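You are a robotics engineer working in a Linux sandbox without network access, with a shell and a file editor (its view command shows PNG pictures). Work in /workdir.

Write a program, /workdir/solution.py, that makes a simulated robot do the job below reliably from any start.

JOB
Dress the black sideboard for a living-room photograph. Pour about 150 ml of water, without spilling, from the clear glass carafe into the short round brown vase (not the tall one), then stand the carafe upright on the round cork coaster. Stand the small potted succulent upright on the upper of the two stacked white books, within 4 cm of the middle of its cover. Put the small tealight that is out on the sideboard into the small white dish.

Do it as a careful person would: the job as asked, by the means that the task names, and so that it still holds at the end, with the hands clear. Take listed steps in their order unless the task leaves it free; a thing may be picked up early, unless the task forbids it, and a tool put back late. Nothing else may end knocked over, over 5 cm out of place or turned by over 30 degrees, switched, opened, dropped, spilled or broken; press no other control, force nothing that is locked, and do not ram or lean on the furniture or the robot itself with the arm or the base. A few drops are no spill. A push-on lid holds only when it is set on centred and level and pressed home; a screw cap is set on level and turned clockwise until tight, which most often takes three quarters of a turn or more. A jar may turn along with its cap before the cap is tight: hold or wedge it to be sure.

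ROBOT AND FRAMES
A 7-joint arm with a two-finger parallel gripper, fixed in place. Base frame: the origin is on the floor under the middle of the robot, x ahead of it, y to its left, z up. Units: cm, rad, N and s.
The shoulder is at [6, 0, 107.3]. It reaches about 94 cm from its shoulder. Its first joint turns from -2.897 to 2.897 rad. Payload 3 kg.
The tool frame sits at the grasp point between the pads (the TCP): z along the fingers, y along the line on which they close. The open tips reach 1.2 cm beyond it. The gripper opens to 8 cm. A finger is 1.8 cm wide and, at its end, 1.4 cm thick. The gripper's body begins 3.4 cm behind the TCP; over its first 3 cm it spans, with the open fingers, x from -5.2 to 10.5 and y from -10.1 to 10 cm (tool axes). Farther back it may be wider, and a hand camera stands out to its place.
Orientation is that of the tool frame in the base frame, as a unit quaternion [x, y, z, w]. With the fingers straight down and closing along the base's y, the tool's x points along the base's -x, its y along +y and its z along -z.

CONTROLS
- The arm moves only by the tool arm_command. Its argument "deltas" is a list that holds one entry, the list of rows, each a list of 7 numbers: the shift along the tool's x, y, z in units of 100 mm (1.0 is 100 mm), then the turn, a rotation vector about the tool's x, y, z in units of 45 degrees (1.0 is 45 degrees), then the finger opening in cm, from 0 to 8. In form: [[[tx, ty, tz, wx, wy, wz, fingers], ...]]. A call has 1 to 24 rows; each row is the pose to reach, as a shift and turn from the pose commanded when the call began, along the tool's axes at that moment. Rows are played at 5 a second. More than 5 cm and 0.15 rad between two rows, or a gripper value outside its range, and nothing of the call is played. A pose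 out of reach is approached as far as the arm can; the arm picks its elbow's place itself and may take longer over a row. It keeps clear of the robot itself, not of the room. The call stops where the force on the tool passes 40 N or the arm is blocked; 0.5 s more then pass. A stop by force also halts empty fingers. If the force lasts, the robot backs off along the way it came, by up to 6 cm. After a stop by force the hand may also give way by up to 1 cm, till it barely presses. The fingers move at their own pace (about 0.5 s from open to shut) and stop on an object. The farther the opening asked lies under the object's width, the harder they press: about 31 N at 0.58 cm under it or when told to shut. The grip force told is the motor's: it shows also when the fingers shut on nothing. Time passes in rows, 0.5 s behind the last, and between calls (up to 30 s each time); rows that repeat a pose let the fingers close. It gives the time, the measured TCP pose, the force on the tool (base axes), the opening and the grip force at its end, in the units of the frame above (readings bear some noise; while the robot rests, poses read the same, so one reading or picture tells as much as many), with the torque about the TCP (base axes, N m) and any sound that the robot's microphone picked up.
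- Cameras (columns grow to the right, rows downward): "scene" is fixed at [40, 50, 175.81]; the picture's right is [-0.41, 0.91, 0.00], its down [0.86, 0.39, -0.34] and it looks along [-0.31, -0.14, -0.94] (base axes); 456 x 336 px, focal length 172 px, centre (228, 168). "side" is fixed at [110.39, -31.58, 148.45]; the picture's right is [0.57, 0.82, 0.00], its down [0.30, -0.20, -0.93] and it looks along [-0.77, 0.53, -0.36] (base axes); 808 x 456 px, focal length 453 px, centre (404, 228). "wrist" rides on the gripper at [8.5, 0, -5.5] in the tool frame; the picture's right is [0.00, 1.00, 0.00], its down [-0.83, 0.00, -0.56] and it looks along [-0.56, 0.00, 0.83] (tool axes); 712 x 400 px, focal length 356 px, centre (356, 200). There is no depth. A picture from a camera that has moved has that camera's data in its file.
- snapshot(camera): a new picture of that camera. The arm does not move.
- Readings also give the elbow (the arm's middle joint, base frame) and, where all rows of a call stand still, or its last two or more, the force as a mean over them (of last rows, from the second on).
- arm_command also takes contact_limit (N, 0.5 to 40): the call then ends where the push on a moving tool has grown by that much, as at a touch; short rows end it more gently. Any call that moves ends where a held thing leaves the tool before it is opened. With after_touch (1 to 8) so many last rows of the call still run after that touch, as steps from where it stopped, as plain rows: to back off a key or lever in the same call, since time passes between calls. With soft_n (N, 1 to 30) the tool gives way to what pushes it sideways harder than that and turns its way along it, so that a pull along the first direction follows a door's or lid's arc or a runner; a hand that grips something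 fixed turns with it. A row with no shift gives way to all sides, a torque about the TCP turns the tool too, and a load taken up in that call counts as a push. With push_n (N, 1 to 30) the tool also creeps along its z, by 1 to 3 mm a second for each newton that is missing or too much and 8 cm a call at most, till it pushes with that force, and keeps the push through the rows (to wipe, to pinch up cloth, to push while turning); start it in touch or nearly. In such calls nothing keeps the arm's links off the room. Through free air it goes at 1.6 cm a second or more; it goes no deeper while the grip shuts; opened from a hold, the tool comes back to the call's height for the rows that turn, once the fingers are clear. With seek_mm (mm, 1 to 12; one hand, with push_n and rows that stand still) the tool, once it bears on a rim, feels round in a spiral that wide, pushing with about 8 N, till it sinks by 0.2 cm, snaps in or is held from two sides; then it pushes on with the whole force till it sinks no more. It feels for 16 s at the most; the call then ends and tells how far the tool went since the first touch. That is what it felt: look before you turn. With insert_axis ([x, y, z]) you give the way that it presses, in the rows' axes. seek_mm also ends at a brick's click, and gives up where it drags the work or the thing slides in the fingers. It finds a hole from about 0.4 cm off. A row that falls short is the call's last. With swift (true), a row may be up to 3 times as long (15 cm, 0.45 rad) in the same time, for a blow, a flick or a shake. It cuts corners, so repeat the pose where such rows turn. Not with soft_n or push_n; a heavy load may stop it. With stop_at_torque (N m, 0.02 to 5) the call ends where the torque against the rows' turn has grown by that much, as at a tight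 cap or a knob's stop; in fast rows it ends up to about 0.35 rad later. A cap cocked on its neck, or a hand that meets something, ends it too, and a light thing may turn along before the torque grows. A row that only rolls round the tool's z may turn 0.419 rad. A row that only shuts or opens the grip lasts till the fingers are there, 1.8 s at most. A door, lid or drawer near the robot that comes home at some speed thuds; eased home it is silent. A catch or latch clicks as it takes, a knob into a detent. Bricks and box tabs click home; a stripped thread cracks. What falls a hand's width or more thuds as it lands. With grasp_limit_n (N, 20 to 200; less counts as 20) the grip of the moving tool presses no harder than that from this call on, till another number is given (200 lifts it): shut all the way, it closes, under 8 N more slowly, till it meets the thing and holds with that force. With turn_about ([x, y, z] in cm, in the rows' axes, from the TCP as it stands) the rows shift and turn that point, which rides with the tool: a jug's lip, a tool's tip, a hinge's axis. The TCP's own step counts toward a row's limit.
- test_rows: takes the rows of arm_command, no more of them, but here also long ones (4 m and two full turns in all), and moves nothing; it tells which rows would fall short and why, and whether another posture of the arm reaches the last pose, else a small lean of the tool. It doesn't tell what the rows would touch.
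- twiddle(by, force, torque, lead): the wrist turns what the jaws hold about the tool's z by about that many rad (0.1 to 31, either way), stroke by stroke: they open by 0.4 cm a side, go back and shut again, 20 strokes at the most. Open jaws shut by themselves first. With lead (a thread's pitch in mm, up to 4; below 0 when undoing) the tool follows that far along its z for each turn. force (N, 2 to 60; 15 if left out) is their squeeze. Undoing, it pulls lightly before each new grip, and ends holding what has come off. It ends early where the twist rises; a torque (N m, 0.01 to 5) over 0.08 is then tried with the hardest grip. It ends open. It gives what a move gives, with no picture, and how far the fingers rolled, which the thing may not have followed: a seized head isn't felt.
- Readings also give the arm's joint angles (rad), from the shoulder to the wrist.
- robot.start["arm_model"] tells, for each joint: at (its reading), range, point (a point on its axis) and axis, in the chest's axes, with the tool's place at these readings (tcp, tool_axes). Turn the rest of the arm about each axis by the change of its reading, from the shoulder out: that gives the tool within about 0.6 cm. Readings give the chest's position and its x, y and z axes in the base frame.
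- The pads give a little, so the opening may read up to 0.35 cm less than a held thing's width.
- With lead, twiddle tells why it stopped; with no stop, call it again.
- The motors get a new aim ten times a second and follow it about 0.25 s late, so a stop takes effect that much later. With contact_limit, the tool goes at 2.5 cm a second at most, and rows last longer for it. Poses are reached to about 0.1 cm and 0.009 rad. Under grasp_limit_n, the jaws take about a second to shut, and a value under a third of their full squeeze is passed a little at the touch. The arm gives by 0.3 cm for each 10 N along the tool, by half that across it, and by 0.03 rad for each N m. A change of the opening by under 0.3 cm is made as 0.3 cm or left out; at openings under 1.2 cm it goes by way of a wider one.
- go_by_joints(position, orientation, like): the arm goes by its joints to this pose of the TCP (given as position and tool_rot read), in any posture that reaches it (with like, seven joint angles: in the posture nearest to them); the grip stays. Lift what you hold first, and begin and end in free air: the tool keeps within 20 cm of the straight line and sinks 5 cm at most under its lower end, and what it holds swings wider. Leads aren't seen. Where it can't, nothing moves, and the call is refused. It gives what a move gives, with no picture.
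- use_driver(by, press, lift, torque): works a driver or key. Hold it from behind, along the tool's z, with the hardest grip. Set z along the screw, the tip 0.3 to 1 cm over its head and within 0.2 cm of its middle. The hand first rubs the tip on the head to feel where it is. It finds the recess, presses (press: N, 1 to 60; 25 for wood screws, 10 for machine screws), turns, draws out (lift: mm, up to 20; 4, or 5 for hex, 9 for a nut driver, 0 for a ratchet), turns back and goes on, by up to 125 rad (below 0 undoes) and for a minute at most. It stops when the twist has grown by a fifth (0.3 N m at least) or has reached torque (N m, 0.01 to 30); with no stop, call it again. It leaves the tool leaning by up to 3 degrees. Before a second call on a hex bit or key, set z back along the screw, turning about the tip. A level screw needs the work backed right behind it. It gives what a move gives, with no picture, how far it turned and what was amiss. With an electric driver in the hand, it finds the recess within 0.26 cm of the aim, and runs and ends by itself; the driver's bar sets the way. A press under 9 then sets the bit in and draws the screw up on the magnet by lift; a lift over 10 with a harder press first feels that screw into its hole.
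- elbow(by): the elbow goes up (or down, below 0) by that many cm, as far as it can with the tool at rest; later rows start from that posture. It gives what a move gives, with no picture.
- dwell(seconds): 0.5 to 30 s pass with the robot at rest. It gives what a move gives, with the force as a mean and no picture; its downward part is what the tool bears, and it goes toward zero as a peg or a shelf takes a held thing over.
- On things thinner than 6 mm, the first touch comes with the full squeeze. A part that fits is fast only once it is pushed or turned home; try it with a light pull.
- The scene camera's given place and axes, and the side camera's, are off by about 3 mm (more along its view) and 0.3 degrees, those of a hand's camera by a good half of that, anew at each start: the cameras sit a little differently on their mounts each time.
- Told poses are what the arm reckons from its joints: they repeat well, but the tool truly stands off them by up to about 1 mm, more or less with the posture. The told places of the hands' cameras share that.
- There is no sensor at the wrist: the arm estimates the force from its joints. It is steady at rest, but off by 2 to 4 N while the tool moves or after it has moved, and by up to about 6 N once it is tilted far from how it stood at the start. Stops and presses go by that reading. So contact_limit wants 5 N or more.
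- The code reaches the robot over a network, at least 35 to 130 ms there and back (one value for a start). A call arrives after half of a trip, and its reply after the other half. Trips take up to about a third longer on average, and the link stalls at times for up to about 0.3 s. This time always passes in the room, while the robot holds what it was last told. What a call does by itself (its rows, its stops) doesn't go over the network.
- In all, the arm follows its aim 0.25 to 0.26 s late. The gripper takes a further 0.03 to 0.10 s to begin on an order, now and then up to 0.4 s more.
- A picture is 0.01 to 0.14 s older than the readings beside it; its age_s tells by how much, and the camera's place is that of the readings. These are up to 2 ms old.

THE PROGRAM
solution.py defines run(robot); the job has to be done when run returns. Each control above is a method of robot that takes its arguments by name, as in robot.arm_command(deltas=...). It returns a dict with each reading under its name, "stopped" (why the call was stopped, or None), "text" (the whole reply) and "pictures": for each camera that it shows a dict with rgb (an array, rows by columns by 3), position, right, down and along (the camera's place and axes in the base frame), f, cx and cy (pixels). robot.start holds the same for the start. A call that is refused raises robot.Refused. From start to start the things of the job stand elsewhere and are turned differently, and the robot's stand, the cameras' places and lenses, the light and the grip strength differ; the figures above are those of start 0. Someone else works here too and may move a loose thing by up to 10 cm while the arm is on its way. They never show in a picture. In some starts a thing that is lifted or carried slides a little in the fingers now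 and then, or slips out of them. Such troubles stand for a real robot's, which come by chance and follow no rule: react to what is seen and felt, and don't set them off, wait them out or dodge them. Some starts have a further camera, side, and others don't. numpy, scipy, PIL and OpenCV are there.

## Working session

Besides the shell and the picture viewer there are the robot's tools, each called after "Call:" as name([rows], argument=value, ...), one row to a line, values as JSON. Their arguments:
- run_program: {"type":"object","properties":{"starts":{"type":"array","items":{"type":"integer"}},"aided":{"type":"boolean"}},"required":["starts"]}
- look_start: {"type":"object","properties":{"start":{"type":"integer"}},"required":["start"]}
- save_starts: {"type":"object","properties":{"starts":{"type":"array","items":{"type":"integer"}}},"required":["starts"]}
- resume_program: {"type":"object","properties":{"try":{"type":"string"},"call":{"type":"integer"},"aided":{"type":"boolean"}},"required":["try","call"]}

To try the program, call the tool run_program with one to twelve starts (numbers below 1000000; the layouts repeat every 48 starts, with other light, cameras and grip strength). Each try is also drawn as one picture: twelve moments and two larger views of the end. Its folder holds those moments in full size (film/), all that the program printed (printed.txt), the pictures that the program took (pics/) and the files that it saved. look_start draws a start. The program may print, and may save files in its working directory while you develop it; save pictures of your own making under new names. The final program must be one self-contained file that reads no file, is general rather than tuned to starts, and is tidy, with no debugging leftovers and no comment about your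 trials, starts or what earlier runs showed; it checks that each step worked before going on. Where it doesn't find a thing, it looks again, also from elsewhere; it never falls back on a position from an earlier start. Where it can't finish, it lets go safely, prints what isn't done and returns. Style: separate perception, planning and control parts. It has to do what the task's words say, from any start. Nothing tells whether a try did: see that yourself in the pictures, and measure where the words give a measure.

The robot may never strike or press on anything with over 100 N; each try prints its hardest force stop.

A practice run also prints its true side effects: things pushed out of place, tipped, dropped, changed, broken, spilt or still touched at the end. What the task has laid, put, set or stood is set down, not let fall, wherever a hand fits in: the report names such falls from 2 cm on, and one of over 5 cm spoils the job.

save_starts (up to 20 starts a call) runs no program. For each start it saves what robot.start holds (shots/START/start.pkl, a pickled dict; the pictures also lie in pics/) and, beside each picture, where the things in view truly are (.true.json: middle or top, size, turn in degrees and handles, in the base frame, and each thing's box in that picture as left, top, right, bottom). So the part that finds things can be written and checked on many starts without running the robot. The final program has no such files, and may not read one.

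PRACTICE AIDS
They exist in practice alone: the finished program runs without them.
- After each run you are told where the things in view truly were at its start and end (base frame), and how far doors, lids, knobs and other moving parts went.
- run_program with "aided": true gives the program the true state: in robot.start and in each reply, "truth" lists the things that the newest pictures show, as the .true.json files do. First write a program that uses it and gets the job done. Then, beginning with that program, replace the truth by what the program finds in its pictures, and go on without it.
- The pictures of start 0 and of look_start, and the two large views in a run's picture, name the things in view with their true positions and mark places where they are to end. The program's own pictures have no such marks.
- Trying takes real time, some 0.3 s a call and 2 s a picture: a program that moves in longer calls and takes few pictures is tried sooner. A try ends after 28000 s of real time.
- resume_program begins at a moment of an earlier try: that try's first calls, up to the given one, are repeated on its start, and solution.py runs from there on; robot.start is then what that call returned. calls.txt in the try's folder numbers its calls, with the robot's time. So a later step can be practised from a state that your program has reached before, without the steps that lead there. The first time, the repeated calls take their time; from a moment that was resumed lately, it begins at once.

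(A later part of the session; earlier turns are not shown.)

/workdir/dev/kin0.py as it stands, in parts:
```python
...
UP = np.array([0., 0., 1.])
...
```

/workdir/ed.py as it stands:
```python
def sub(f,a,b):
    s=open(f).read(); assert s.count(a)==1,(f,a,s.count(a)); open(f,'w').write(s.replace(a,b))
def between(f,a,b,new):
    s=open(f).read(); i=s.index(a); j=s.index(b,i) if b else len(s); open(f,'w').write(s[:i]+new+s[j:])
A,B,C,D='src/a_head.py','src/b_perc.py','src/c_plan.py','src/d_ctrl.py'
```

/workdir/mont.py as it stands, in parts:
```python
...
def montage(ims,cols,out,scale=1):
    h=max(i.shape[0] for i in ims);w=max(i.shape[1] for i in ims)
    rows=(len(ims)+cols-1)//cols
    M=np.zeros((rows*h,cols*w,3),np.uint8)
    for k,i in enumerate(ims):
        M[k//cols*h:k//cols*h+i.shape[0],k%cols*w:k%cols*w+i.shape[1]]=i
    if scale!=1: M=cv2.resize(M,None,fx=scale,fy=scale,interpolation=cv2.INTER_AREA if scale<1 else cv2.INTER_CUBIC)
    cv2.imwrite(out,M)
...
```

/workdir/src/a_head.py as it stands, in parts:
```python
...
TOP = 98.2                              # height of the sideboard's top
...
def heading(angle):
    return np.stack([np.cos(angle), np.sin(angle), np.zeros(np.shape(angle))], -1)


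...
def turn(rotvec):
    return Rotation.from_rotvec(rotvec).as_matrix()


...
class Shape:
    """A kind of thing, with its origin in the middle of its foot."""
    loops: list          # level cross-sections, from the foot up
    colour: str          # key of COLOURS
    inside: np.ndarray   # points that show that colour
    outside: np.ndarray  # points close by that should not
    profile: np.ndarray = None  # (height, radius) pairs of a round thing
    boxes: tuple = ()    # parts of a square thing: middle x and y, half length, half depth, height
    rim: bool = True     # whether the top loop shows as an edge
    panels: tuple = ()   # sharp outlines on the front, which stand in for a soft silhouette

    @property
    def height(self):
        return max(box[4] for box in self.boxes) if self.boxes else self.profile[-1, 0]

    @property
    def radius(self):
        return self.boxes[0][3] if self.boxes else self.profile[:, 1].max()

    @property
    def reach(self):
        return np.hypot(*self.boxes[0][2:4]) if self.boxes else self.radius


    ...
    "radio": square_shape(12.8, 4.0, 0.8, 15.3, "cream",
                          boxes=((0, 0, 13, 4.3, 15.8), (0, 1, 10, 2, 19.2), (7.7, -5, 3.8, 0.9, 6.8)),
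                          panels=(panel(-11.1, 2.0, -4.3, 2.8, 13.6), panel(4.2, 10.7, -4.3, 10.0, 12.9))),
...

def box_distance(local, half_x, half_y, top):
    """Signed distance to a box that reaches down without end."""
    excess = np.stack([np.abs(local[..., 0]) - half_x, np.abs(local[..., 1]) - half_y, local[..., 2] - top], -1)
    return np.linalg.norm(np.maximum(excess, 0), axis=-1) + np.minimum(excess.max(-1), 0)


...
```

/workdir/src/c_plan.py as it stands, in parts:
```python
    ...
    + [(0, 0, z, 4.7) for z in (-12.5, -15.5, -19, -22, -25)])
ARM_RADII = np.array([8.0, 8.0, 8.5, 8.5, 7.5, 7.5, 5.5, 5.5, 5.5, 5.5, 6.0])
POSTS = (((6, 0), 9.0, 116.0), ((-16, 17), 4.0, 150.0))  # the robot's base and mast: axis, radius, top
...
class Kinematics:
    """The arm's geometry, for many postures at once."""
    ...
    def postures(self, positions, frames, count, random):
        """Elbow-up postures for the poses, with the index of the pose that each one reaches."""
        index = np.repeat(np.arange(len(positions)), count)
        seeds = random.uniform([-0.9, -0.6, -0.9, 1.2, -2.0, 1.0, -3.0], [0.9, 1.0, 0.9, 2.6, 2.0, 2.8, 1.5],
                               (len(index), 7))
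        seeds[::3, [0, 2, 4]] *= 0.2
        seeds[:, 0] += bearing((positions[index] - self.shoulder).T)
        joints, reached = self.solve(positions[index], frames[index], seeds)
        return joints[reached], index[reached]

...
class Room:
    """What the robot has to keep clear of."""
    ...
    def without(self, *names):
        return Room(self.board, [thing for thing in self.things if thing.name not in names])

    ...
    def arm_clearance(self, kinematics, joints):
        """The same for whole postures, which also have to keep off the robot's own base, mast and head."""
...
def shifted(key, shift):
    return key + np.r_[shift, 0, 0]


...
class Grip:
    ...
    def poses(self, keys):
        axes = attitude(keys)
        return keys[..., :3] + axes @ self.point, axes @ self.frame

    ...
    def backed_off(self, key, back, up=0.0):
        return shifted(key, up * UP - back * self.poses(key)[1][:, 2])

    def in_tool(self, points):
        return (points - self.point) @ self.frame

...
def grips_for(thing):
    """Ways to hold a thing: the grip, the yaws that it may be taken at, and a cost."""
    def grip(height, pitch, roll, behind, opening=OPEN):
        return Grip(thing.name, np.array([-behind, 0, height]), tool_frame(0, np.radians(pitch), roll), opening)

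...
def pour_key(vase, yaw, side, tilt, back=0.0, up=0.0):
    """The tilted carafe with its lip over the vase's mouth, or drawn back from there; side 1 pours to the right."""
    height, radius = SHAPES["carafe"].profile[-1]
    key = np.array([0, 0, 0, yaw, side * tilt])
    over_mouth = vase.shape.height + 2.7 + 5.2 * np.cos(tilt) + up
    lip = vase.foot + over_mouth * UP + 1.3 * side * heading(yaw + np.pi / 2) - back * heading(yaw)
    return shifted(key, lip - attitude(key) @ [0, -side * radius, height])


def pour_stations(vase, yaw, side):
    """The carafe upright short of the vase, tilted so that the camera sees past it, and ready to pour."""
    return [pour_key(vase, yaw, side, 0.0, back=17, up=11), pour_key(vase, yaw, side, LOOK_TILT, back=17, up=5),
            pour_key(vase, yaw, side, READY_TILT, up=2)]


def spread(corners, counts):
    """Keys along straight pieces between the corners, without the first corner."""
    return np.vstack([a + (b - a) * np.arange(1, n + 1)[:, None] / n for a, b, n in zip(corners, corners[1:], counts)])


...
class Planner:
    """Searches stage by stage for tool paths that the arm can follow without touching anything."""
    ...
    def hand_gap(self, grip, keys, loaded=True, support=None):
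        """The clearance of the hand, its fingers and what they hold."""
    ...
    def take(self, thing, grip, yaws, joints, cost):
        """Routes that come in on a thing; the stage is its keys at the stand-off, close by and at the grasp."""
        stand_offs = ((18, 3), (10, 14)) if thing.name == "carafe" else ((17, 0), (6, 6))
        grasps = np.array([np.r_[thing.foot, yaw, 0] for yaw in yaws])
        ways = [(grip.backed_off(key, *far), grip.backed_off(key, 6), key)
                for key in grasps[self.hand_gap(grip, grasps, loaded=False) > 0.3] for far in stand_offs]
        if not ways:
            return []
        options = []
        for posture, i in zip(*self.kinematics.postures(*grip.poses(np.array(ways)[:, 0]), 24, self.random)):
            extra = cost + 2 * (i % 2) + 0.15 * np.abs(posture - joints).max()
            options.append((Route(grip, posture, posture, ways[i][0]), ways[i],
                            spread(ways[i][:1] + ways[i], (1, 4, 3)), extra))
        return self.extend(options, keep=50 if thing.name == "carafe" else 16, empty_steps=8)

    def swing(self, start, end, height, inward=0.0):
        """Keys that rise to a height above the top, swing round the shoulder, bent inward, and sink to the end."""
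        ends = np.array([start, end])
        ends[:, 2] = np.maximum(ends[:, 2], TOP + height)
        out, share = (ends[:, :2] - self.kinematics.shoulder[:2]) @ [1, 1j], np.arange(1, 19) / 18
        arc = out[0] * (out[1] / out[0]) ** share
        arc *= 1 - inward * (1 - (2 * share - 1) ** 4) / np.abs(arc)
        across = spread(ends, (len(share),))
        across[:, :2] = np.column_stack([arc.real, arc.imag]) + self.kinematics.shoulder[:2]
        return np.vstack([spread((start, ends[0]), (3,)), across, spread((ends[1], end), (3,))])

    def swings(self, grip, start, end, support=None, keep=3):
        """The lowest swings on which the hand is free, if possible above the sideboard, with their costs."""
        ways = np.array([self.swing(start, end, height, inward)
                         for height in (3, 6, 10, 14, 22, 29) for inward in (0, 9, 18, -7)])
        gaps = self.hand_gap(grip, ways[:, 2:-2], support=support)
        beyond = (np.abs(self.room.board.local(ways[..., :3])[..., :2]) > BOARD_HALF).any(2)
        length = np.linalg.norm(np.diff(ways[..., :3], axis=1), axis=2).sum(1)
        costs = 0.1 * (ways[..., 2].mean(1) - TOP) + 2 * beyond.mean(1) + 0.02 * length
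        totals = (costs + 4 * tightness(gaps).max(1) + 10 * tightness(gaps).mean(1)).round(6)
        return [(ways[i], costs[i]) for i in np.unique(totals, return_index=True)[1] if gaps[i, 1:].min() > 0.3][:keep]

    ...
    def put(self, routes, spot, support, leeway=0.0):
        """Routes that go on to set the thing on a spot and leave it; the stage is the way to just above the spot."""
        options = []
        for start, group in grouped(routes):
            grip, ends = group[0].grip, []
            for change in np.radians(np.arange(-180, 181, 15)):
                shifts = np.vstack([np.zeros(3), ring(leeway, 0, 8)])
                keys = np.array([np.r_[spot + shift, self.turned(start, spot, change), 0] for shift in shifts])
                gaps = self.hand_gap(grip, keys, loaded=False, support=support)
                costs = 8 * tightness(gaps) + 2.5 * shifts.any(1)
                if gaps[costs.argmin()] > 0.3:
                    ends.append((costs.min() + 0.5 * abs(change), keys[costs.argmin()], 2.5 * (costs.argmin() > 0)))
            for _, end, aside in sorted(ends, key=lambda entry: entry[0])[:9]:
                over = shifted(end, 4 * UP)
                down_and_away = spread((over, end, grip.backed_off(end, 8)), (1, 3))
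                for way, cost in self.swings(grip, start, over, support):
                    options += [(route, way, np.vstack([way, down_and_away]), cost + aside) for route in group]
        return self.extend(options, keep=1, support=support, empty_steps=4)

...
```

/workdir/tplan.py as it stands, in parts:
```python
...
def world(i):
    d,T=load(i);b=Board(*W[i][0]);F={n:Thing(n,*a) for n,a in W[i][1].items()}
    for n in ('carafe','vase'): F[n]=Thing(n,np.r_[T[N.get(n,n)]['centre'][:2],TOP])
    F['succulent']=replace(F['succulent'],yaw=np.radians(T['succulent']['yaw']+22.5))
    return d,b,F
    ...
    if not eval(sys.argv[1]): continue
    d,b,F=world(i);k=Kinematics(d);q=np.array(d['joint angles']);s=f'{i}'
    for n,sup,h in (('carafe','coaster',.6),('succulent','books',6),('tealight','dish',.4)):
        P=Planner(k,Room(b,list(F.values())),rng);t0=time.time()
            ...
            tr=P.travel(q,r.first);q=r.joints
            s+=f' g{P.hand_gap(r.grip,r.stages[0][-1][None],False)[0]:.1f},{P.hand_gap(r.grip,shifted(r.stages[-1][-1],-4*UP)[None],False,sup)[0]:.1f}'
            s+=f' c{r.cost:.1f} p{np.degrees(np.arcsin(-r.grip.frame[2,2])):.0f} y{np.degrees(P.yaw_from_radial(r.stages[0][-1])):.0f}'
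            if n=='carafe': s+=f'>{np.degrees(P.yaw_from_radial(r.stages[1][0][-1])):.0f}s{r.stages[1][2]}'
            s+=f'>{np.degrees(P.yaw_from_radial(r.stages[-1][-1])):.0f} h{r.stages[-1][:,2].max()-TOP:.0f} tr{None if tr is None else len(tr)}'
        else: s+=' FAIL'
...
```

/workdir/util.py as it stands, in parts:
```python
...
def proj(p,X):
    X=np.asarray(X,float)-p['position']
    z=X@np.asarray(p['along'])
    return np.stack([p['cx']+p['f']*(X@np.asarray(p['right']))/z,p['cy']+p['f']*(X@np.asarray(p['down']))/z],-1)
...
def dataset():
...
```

```bash
cd /workdir && cat > t7.py <<'E'
from tplan import *
for i,n in ((1,'carafe'),(5,'succulent')):
    d,b,F=world(i);k=Kinematics(d)
    if n!='carafe': F['carafe']=replace(F['carafe'],foot=F['coaster'].foot)
    P=Planner(k,Room(b,list(F.values())),rng);q=np.array(d['joint angles'])
    for g,y,c in grips_for(F[n]):
        print(np.degrees(y-b.yaw)%360,P.hand_gap(g,np.array([np.r_[F[n].foot,a,0] for a in y]),False))
        r=P.take(F[n],g,y,q,c);print(len(r))
        if n=='carafe':
            v=F['vase'];st=pour_stations(v,0.7,-1)
            keys = spread(st + [pour_key(v,0.7,-1, LAST_TILT)] + st[::-1], (5, 5, 3, 3, 5, 5));print(P.hand_gap(g,keys))
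            print(P.kinematics.postures(*g.poses(keys[12:13]), 12, rng)); print(len(P.swings(g,r[0].key,keys[-1])))
E
python3 t7.py
```

```text
[ 89.8 104.8 119.8 134.8 149.8 164.8 179.8 194.8 209.7 224.8 239.8 254.7 269.8 284.8 299.8 314.8 329.8 344.8 359.8  14.8  29.8  44.8  59.8  74.8] [12.  10.5  8.9  7.6  6.3  6.   4.8  5.   5.6  6.7  8.   7.6  6.7  7.5 10.   9.3  9.3  9.3  9.3 10.2 10.4 11.4 12.  12. ]
50
[7.1 7.8 7.9 7.4 7.4 7.5 7.6 6.5 3.9 0.9 1.1 1.4 1.8 1.4 1.1 0.9 3.9 6.5 7.6 7.5 7.4 7.4 7.9 7.8 7.1 5.1]
(array([[ 1. , -0.1, -0. ,  2.2, -2.6,  0.5, -2.3],
       [ 1.4, -0.1, -0.4,  2.2, -2.5,  0.6, -2.3],
       [ 0.9, -0.1,  0.1,  2.2, -2.6,  0.5, -2.3],
       [ 0.8, -0.1,  0.2,  2.2, -2.6,  0.5, -2.3],
       [ 0.8, -0.1,  0.2,  2.1, -2.6,  0.5, -2.3],
       [ 1.2, -0.1, -0.2,  2.2, -2.5,  0.6, -2.3],
       [-0.7, -1.2,  1.4,  2.1,  2.8,  0.3, -0.4],
       [-0.7, -1.2,  1.4,  2.1,  2.8,  0.3, -0.4]]), array([0, 0, 0, 0, 0, 0, 0, 0]))
3
[ 23.2  68.2 113.2 158.2 203.2 248.2 293.3 338.2] [ 0.8 -2.4 -3.6 -1.5 -3.  -2.4 -3.6  0.8]
4
[ 23.2  68.2 113.2 158.2 203.2 248.2 293.3 338.2] [ 1.4 -1.7 -3.8 -1.3 -3.  -2.7 -3.3  1.4]
1
[ 23.2  68.2 113.2 158.2 203.2 248.2 293.3 338.2] [ 1.7 -0.9 -4.  -1.  -4.3 -2.8 -3.1  2. ]
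0
[ 23.2  68.2 113.2 158.2 203.2 248.2 293.3 338.2] [-1.8 -0.9 -4.  -0.7 -0.6 -2.8 -3.1 -1.8]
0
```

```bash
cd /workdir && cat > t7.py <<'E'
from tplan import *
d,b,F=world(1);k=Kinematics(d);P=Planner(k,Room(b,[F['vase']]),rng)
g=grips_for(F['carafe'])[0][0];v=F['vase']
for back in (0,0.6,1.2):
  for up in (-1,0,2):
    for short in (0,0.6):
      print(back,up,short,np.array([P.hand_gap(g,shifted(pour_key(v,.7,-1,np.radians(a),back,up),-short*heading(.7+np.pi/2))[None])[0] for a in (58,70,75,80,85,90,95,100)]))
d,b,F=world(5);k=Kinematics(d);F['carafe']=replace(F['carafe'],foot=F['coaster'].foot);n='succulent'
P=Planner(k,Room(b,list(F.values())),rng);q=np.array(d['joint angles'])
for g,y,c in grips_for(F[n])[:2]:
    for r in P.take(F[n],g,y,q,c):
        print(r.cost,r.joints,np.degrees(r.key[3]-b.yaw)%360,P.room.without(n).arm_clearance(k,r.joints))
        print(P.hand_gap(g,np.array([shifted(r.key,h*UP) for h in range(0,30,3)])),len(P.swings(g,r.key,np.r_[F['books'].foot+10*UP,r.key[3]+.8,0],'books')))
E
python3 t7.py
```

```text
0 -1 0 [0.2 0.3 0.4 0.6 0.8 1.  1.2 0.9]
0 -1 0.6 [0.4 0.6 0.7 0.9 1.1 1.3 1.2 0.9]
0 0 0 [0.3 0.9 1.  1.2 1.4 1.6 1.8 1.9]
0 0 0.6 [0.6 1.2 1.3 1.5 1.7 1.9 2.1 1.9]
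0 2 0 [0.6 0.9 1.2 1.6 1.9 2.3 2.6 2.9]
0 2 0.6 [0.8 1.3 1.6 2.  2.4 2.7 3.1 3.4]
0.6 -1 0 [0.7 0.7 0.8 0.9 1.1 1.3 1.2 0.9]
0.6 -1 0.6 [0.8 1.  1.1 1.3 1.4 1.4 1.2 0.9]
0.6 0 0 [0.9 1.3 1.4 1.5 1.7 1.9 2.1 1.9]
0.6 0 0.6 [1.1 1.6 1.7 1.9 2.  2.2 2.2 1.9]
0.6 2 0 [1.  1.4 1.7 2.  2.4 2.7 3.  3.3]
0.6 2 0.6 [1.3 1.8 2.1 2.4 2.8 3.1 3.4 3.7]
1.2 -1 0 [1.  1.1 1.2 1.3 1.5 1.4 1.2 0.9]
1.2 -1 0.6 [1.3 1.4 1.5 1.6 1.7 1.4 1.2 0.9]
1.2 0 0 [1.4 1.7 1.8 1.9 2.1 2.2 2.2 1.9]
1.2 0 0.6 [1.7 2.  2.1 2.2 2.4 2.4 2.2 1.9]
1.2 2 0 [1.6 2.  2.2 2.5 2.8 3.1 3.4 3.7]
1.2 2 0.6 [1.8 2.3 2.6 2.9 3.2 3.5 3.8 3.9]
8.491838854985996 [-1.5 -0.8  1.6  1.8  0.8  1.4  1.1] 338.25 0.5281928172557278
[0.8 0.9 2.4 2.4 2.4 2.5 3.8 6.1 8.  9.8] 3
10.393401424023759 [ 1.6  0.6 -1.4  1.8  0.6  1.3  1.2] 338.25 0.4980562750790245
[0.8 0.9 2.4 2.4 2.4 2.5 3.8 6.1 8.  9.8] 3
13.210620815600947 [ 1.6  0.5 -1.3  1.8  0.5  1.2  1.3] 338.25 0.40232661493039235
[1.4 1.5 2.4 2.4 2.4 2.5 3.8 6.1 8.  9.6] 3
15.565079935175959 [-1.6 -0.5  1.9  1.8  0.5  1.2  1.3] 338.25 0.3936263671016187
[1.4 1.5 2.4 2.4 2.4 2.5 3.8 6.1 8.  9.6] 3
```

```bash
cd /workdir && python3 - <<'E'
from ed import *
sub(C,'''    lip = vase.foot + over_mouth * UP + 1.3 * side * heading(yaw + np.pi / 2) - back * heading(yaw)
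''','''    back += 0.7 + 2.5 * max(np.cos(tilt) - 0.15, 0)  # the gripper's lower end passes close by the vase's neck
    lip = vase.foot + over_mouth * UP + 1.5 * side * heading(yaw + np.pi / 2) - back * heading(yaw)
''')
sub(C,'5.5, 5.5, 5.5, 5.5, 6.0])','5.5, 5.2, 5.1, 5.2, 5.3])')
sub(C,'''        seeds[::3, [0, 2, 4]] *= 0.2
''','''        seeds[::3, [0, 2, 4]] *= 0.2
        seeds[1::3, :3] *= 1.7
''')
sub(C,'''        for posture, i in zip(*self.kinematics.postures(*grip.poses(np.array(ways)[:, 0]), 24, self.random)):
''','''        starts = grip.poses(np.array(ways)[:, 0])
        for posture, i in zip(*self.kinematics.postures(*starts, 1500 // len(ways), self.random)):
''')
E
export OMP_NUM_THREADS=1 OPENBLAS_NUM_THREADS=1; python3 t7.py | tail -n +19 | head -12;  (python3 tplan.py "i<18" > v/p1.txt 2>&1 &) ; timeout 500 python3 tplan.py "i>=18" > v/p2.txt 2>&1; sleep 10; cat v/p1.txt v/p2.txt | cut -d'|' -f1,2; grep -h -e FAIL -e None -e '^5 ' v/p?.txt
```

```text
6.5893129926535705 [ 1.5  0.4 -1.2  1.8  0.4  1.2  0.6] 23.25 0.7879040822351877
[0.8 1.  2.4 2.4 2.4 2.5 3.8 6.1 7.8 9.9] 3
6.601555627025407 [ 1.6  0.5 -1.3  1.8  0.5  1.2  0.5] 23.25 0.9276328188265408
[0.8 1.  2.4 2.4 2.4 2.5 3.8 6.1 7.8 9.9] 3
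6.615075522344226 [ 1.6  0.6 -1.4  1.8  0.6  1.3  0.4] 23.25 0.8041014800810702
[0.8 1.  2.4 2.4 2.4 2.5 3.8 6.1 7.8 9.9] 3
6.6297206136983995 [ 1.7  0.7 -1.5  1.8  0.8  1.3  0.4] 23.25 0.829230425963984
[0.8 1.  2.4 2.4 2.4 2.5 3.8 6.1 7.8 9.9] 3
6.63588866185913 [ 1.7  0.8 -1.5  1.8  0.8  1.4  0.3] 23.25 0.8968488566527508
[0.8 1.  2.4 2.4 2.4 2.5 3.8 6.1 7.8 9.9] 3
6.65835141902415 [ 1.7  1.  -1.7  1.8  1.   1.5  0.2] 23.25 0.7832460000998234
[0.8 1.  2.4 2.4 2.4 2.5 3.8 6.1 7.8 9.9] 3
0 | car g9.3,4.0 c7.4 p-0 y-66>-43s-1>-58 h11 tr5 2s 
1 | car g4.8,7.6 c6.6 p-0 y80>53s-1>53 h11 tr2 5s 
2 | car g11.6,9.4 c7.0 p-0 y-63>-26s-1>-41 h11 tr5 4s 
3 | car g5.7,8.9 c6.5 p-0 y73>40s-1>40 h11 tr4 4s 
4 | car g9.7,9.9 c7.0 p-0 y-59>-33s-1>-48 h11 tr4 3s 
5 | car g9.5,12.0 c7.3 p-0 y-41>-18s-1>-48 h11 tr4 3s 
6 | car g5.1,5.8 c6.7 p-0 y70>32s-1>32 h11 tr3 4s 
7 | car g9.7,9.9 c7.1 p-0 y-64>-27s-1>-42 h11 tr3 4s 
8 | car g9.5,5.8 c7.5 p-0 y-103>-46s-1>-61 h11 tr3 2s 
9 | car g9.3,5.2 c7.6 p-0 y-66>-42s-1>-42 h11 tr4 2s 
10 | car g12.0,10.0 c7.0 p-0 y-71>-19s-1>-49 h11 tr5 3s 
11 | car g10.6,9.9 c7.3 p-0 y-69>-25s-1>-40 h11 tr3 4s 
12 | car g10.1,10.7 c7.0 p-0 y-60>-33s-1>-33 h11 tr3 3s 
13 | car g11.1,10.5 c7.1 p-0 y-75>-30s-1>-45 h11 tr3 3s 
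14 | car g8.0,6.7 c6.7 p-0 y60>40s-1>40 h11 tr3 4s 
15 | car g4.8,7.9 c6.5 p-0 y61>47s-1>47 h11 tr3 3s 
16 | car g5.5,7.7 c6.5 p-0 y71>39s-1>39 h11 tr3 4s 
17 | car g10.1,5.5 c7.1 p-0 y-43>-35s-1>-35 h11 tr3 3s 
18 | car g8.6,3.8 c8.3 p-0 y55>30s-1>45 h11 tr3 4s 
19 | car g10.1,9.9 c7.1 p-0 y-63>-39s-1>-54 h11 tr3 2s 
20 | car g8.2,6.6 c6.6 p-0 y65>36s-1>36 h11 tr2 4s 
21 | car g7.4,5.9 c6.4 p-0 y72>53s-1>53 h11 tr3 5s 
22 | car g9.8,6.5 c6.8 p-0 y81>17s-1>32 h11 tr2 4s 
23 | car g10.8,8.7 c7.0 p-0 y-97>-20s-1>-35 h11 tr3 3s 
24 | car g7.2,7.0 c7.0 p-0 y47>27s-1>42 h11 tr2 4s 
25 | car g5.5,8.6 c6.6 p-0 y76>60s-1>60 h11 tr2 4s 
26 | car g6.3,4.8 c6.4 p-0 y71>59s-1>59 h11 tr2 5s 
27 | car g8.8,9.0 c7.4 p-0 y-47>-23s-1>-23 h11 tr5 3s 
28 | car g9.9,4.2 c7.2 p-0 y-77>-45s-1>-75 h11 tr4 2s 
29 | car g9.3,9.9 c7.1 p-0 y-67>-24s-1>-39 h11 tr4 2s 
30 | car g9.3,7.1 c7.1 p-0 y-107>-36s-1>-51 h11 tr3 3s 
31 | car g11.2,7.2 c6.4 p-0 y62>57s-1>57 h11 tr2 5s 
32 | car g9.9,9.1 c7.0 p-0 y-77>-50s-1>-65 h11 tr3 2s 
33 | car g5.9,7.4 c6.8 p-0 y64>57s-1>57 h11 tr3 5s 
34 | car g9.9,9.5 c7.1 p-0 y-42>-22s-1>-37 h11 tr4 4s 
35 | car g9.0,5.4 c7.1 p-0 y-66>-25s-1>-40 h11 tr3 2s 
5 | car g9.5,12.0 c7.3 p-0 y-41>-18s-1>-48 h11 tr4 3s | suc g0.8,10.1 c12.1 p90 y-49>-49 h14 tr3 2s | tea g4.9,3.0 c4.9 p90 y29>-31 h22 tr4 2s
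24 | car g7.2,7.0 c7.0 p-0 y47>27s-1>42 h11 tr2 4s | suc g3.2,8.5 c2.9 p90 y-38>-23 h10 tr3 1s | tea FAIL 2s
```

```bash
cd /workdir && cat > t7.py <<'E'
from tplan import *
d,b,F=world(24);k=Kinematics(d);F['carafe']=replace(F['carafe'],foot=F['coaster'].foot);F['succulent']=replace(F['succulent'],foot=F['books'].foot+6*UP);n='tealight'
P=Planner(k,Room(b,list(F.values())),rng);q=np.array(d['joint angles'])
for g,y,c in grips_for(F[n]):
    R=P.take(F[n],g,y,q,c);print(c,len(R),len(P.put(R,F['dish'].foot+.4*UP,'dish',.8)))
    for r in R[:3]:
        print(r.cost,r.joints,np.degrees(r.key[3]-b.yaw)%360,P.room.without(n).arm_clearance(k,r.joints))
        print(P.hand_gap(g,np.array([shifted(r.key,h*UP) for h in range(0,30,3)])),len(P.swings(g,r.key,np.r_[F['dish'].foot+4*UP,r.key[3]+.8,0],'dish')))
E
python3 t7.py
```

```text
0 0 0
2 0 0
4 16 0
11.82237924206197 [-0.4  0.9  0.6  1.  -0.3  1.  -0.6] 80.95 7.267734917958185
[0.3 0.3 0.3 1.4 1.9 1.9 3.1 5.6 7.3 9.3] 3
11.82361207771207 [-0.4  0.9  0.5  1.  -0.2  1.  -0.6] 80.95 7.185380690222427
[0.3 0.3 0.3 1.4 1.9 1.9 3.1 5.6 7.3 9.3] 3
11.832735954320135 [-0.5  1.   0.8  1.  -0.5  1.1 -0.5] 80.95 8.109345700049028
[0.3 0.3 0.3 1.4 1.9 1.9 3.1 5.6 7.3 9.3] 3
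4 0 0
6 16 0
8.87381096598565 [-0.6  1.1  1.   1.1 -0.6  1.  -0.7] 92.95 10.669052224953198
[0.3 0.3 0.3 1.9 1.9 1.9 3.1 5.6 7.3 8.7] 3
8.880179214409905 [-0.6  1.   0.9  1.1 -0.4  1.  -0.8] 92.95 10.200012292189273
[0.3 0.3 0.3 1.9 1.9 1.9 3.1 5.6 7.3 8.7] 3
8.89207973564758 [-0.5  1.   0.7  1.1 -0.3  0.9 -0.9] 92.95 9.650483889158796
[0.3 0.3 0.3 1.9 1.9 1.9 3.1 5.6 7.3 8.7] 3
6 0 0
```

```bash
cd /workdir && python3 - <<'E'
from ed import *
between(A,'def box_distance','    return np.linalg.norm(np.maximum(excess','''def box_distance(local, half_x, half_y, top, bottom=-np.inf):
    """Signed distance to an upright box."""
    x, y, z = np.moveaxis(local, -1, 0)
    excess = np.stack([np.abs(x) - half_x, np.abs(y) - half_y, np.maximum(z - top, bottom - z)], -1)
''')
sub(A,'(7.7, -5, 3.8, 0.9, 6.8)','(7.7, -5, 3.8, 0.9, 6.7, 3.9)')
sub(A,'half length, half depth, height\n','half length, half depth, top, bottom\n')
sub(C,'''    def in_tool(self, points):''','''    def raised(self, key, rise):
        """Higher by `rise`; a hand that leans over the thing draws it up along the fingers at first."""
        fingers = self.poses(key)[1][:, 2]
        return self.backed_off(key, min(rise, 8) / -fingers[2], max(rise - 8, 0)) if fingers[2] < -0.5 \\
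            else shifted(key, rise * UP)

    def in_tool(self, points):''')
sub(C,'def swing(self, start, end, height, inward=0.0):','def swing(self, grip, start, end, height, inward):')
sub(C,'''        ends = np.array([start, end])
        ends[:, 2] = np.maximum(ends[:, 2], TOP + height)
''','''        ends = np.array([grip.raised(key, max(TOP + height - key[2], 0)) for key in (start, end)])
''')
sub(C,'self.swing(start, end, height, inward)','self.swing(grip, start, end, height, inward)')
sub(C,'over = shifted(end, 4 * UP)','over = grip.raised(end, 4)')
sub(C,'options += [(route, way, np.vstack([way, down_and_away])','options += [(route, (way, end), np.vstack([way, down_and_away])')
sub(C,'the stage is the way to just above the spot."""','the stage is the way there and the last key."""')
sub('tplan.py','shifted(r.stages[-1][-1],-4*UP)','r.stages[-1][-1]')
sub('tplan.py','r.stages[-1][:,2]','r.stages[-1][0][:,2]')
E
export OMP_NUM_THREADS=1 OPENBLAS_NUM_THREADS=1; python3 tplan.py "i in (2,4,9,21,24,26,28,29)"
python3 - <<'E'
from tplan import *
ims=[]
for i,P,T in dataset():
    if i<50: continue
    p=[p for p in P if p['cam']=='wrist'][1];c=np.array(T['succulent']['centre']);y=np.radians(T['succulent']['yaw']);s=28
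    u,v=np.meshgrid(np.arange(-6*s,6*s)/s,np.arange(6*s,-6*s,-1)/s)
    X=np.stack([u,v,0*u],-1)@turn(UP*y).T+[c[0],c[1],TOP+7.5];q=proj(p,X).astype(np.float32)-.5
    ims.append(cv2.remap(np.ascontiguousarray(p['rgb'][...,::-1]),q[...,0],q[...,1],cv2.INTER_CUBIC))
montage(ims,4,'v/a.jpg')
E
```

```text
2 | car g11.6,9.4 c7.0 p-0 y-63>-26s-1>-41 h11 tr4 4s | suc g11.2,11.2 c2.3 p90 y99>84 h10 tr2 2s | tea g1.3,2.7 c10.3 p71 y36>51 h6 tr3 2s
4 | car g9.7,9.9 c7.0 p-0 y-59>-33s-1>-48 h11 tr3 3s | suc g7.5,11.2 c2.1 p90 y13>-32 h10 tr3 1s | tea g1.0,2.7 c10.6 p71 y70>55 h4 tr3 6s
9 | car g9.3,5.2 c7.6 p-0 y-66>-42s-1>-42 h11 tr4 2s | suc g6.7,11.2 c2.4 p90 y-30>-45 h10 trNone 1s | tea g1.6,2.1 c11.6 p63 y41>-19 h4 tr2 2s
21 | car g7.4,5.9 c6.4 p-0 y72>53s-1>53 h11 tr1 5s | suc g7.6,7.8 c2.8 p90 y-26>4 h10 tr2 1s | tea g3.2,1.8 c7.4 p71 y33>48 h4 tr2 5s
24 | car g7.2,7.0 c7.0 p-0 y47>27s-1>42 h11 tr2 4s | suc g3.2,8.5 c2.9 p90 y-38>-23 h10 tr3 1s | tea g1.4,2.1 c12.7 p63 y50>35 h6 tr3 2s
26 | car g6.3,4.8 c6.3 p-0 y71>59s-1>59 h11 tr1 5s | suc g11.2,9.9 c2.1 p90 y-55>-40 h10 tr3 1s | tea g1.3,2.7 c9.8 p71 y37>-8 h4 tr3 2s
28 | car g9.3,4.2 c7.3 p-0 y-92>-45s-1>-75 h11 tr4 2s | suc g11.2,11.2 c2.1 p90 y96>96 h10 tr3 1s | tea g4.5,1.1 c8.9 p90 y137>47 h4 tr2 7s
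29 | car g9.3,9.9 c7.1 p-0 y-67>-24s-1>-39 h11 tr3 3s | suc g7.6,11.2 c2.2 p90 y126>81 h10 tr2 1s | tea g1.5,2.7 c10.2 p71 y30>-15 h4 tr3 4s
```

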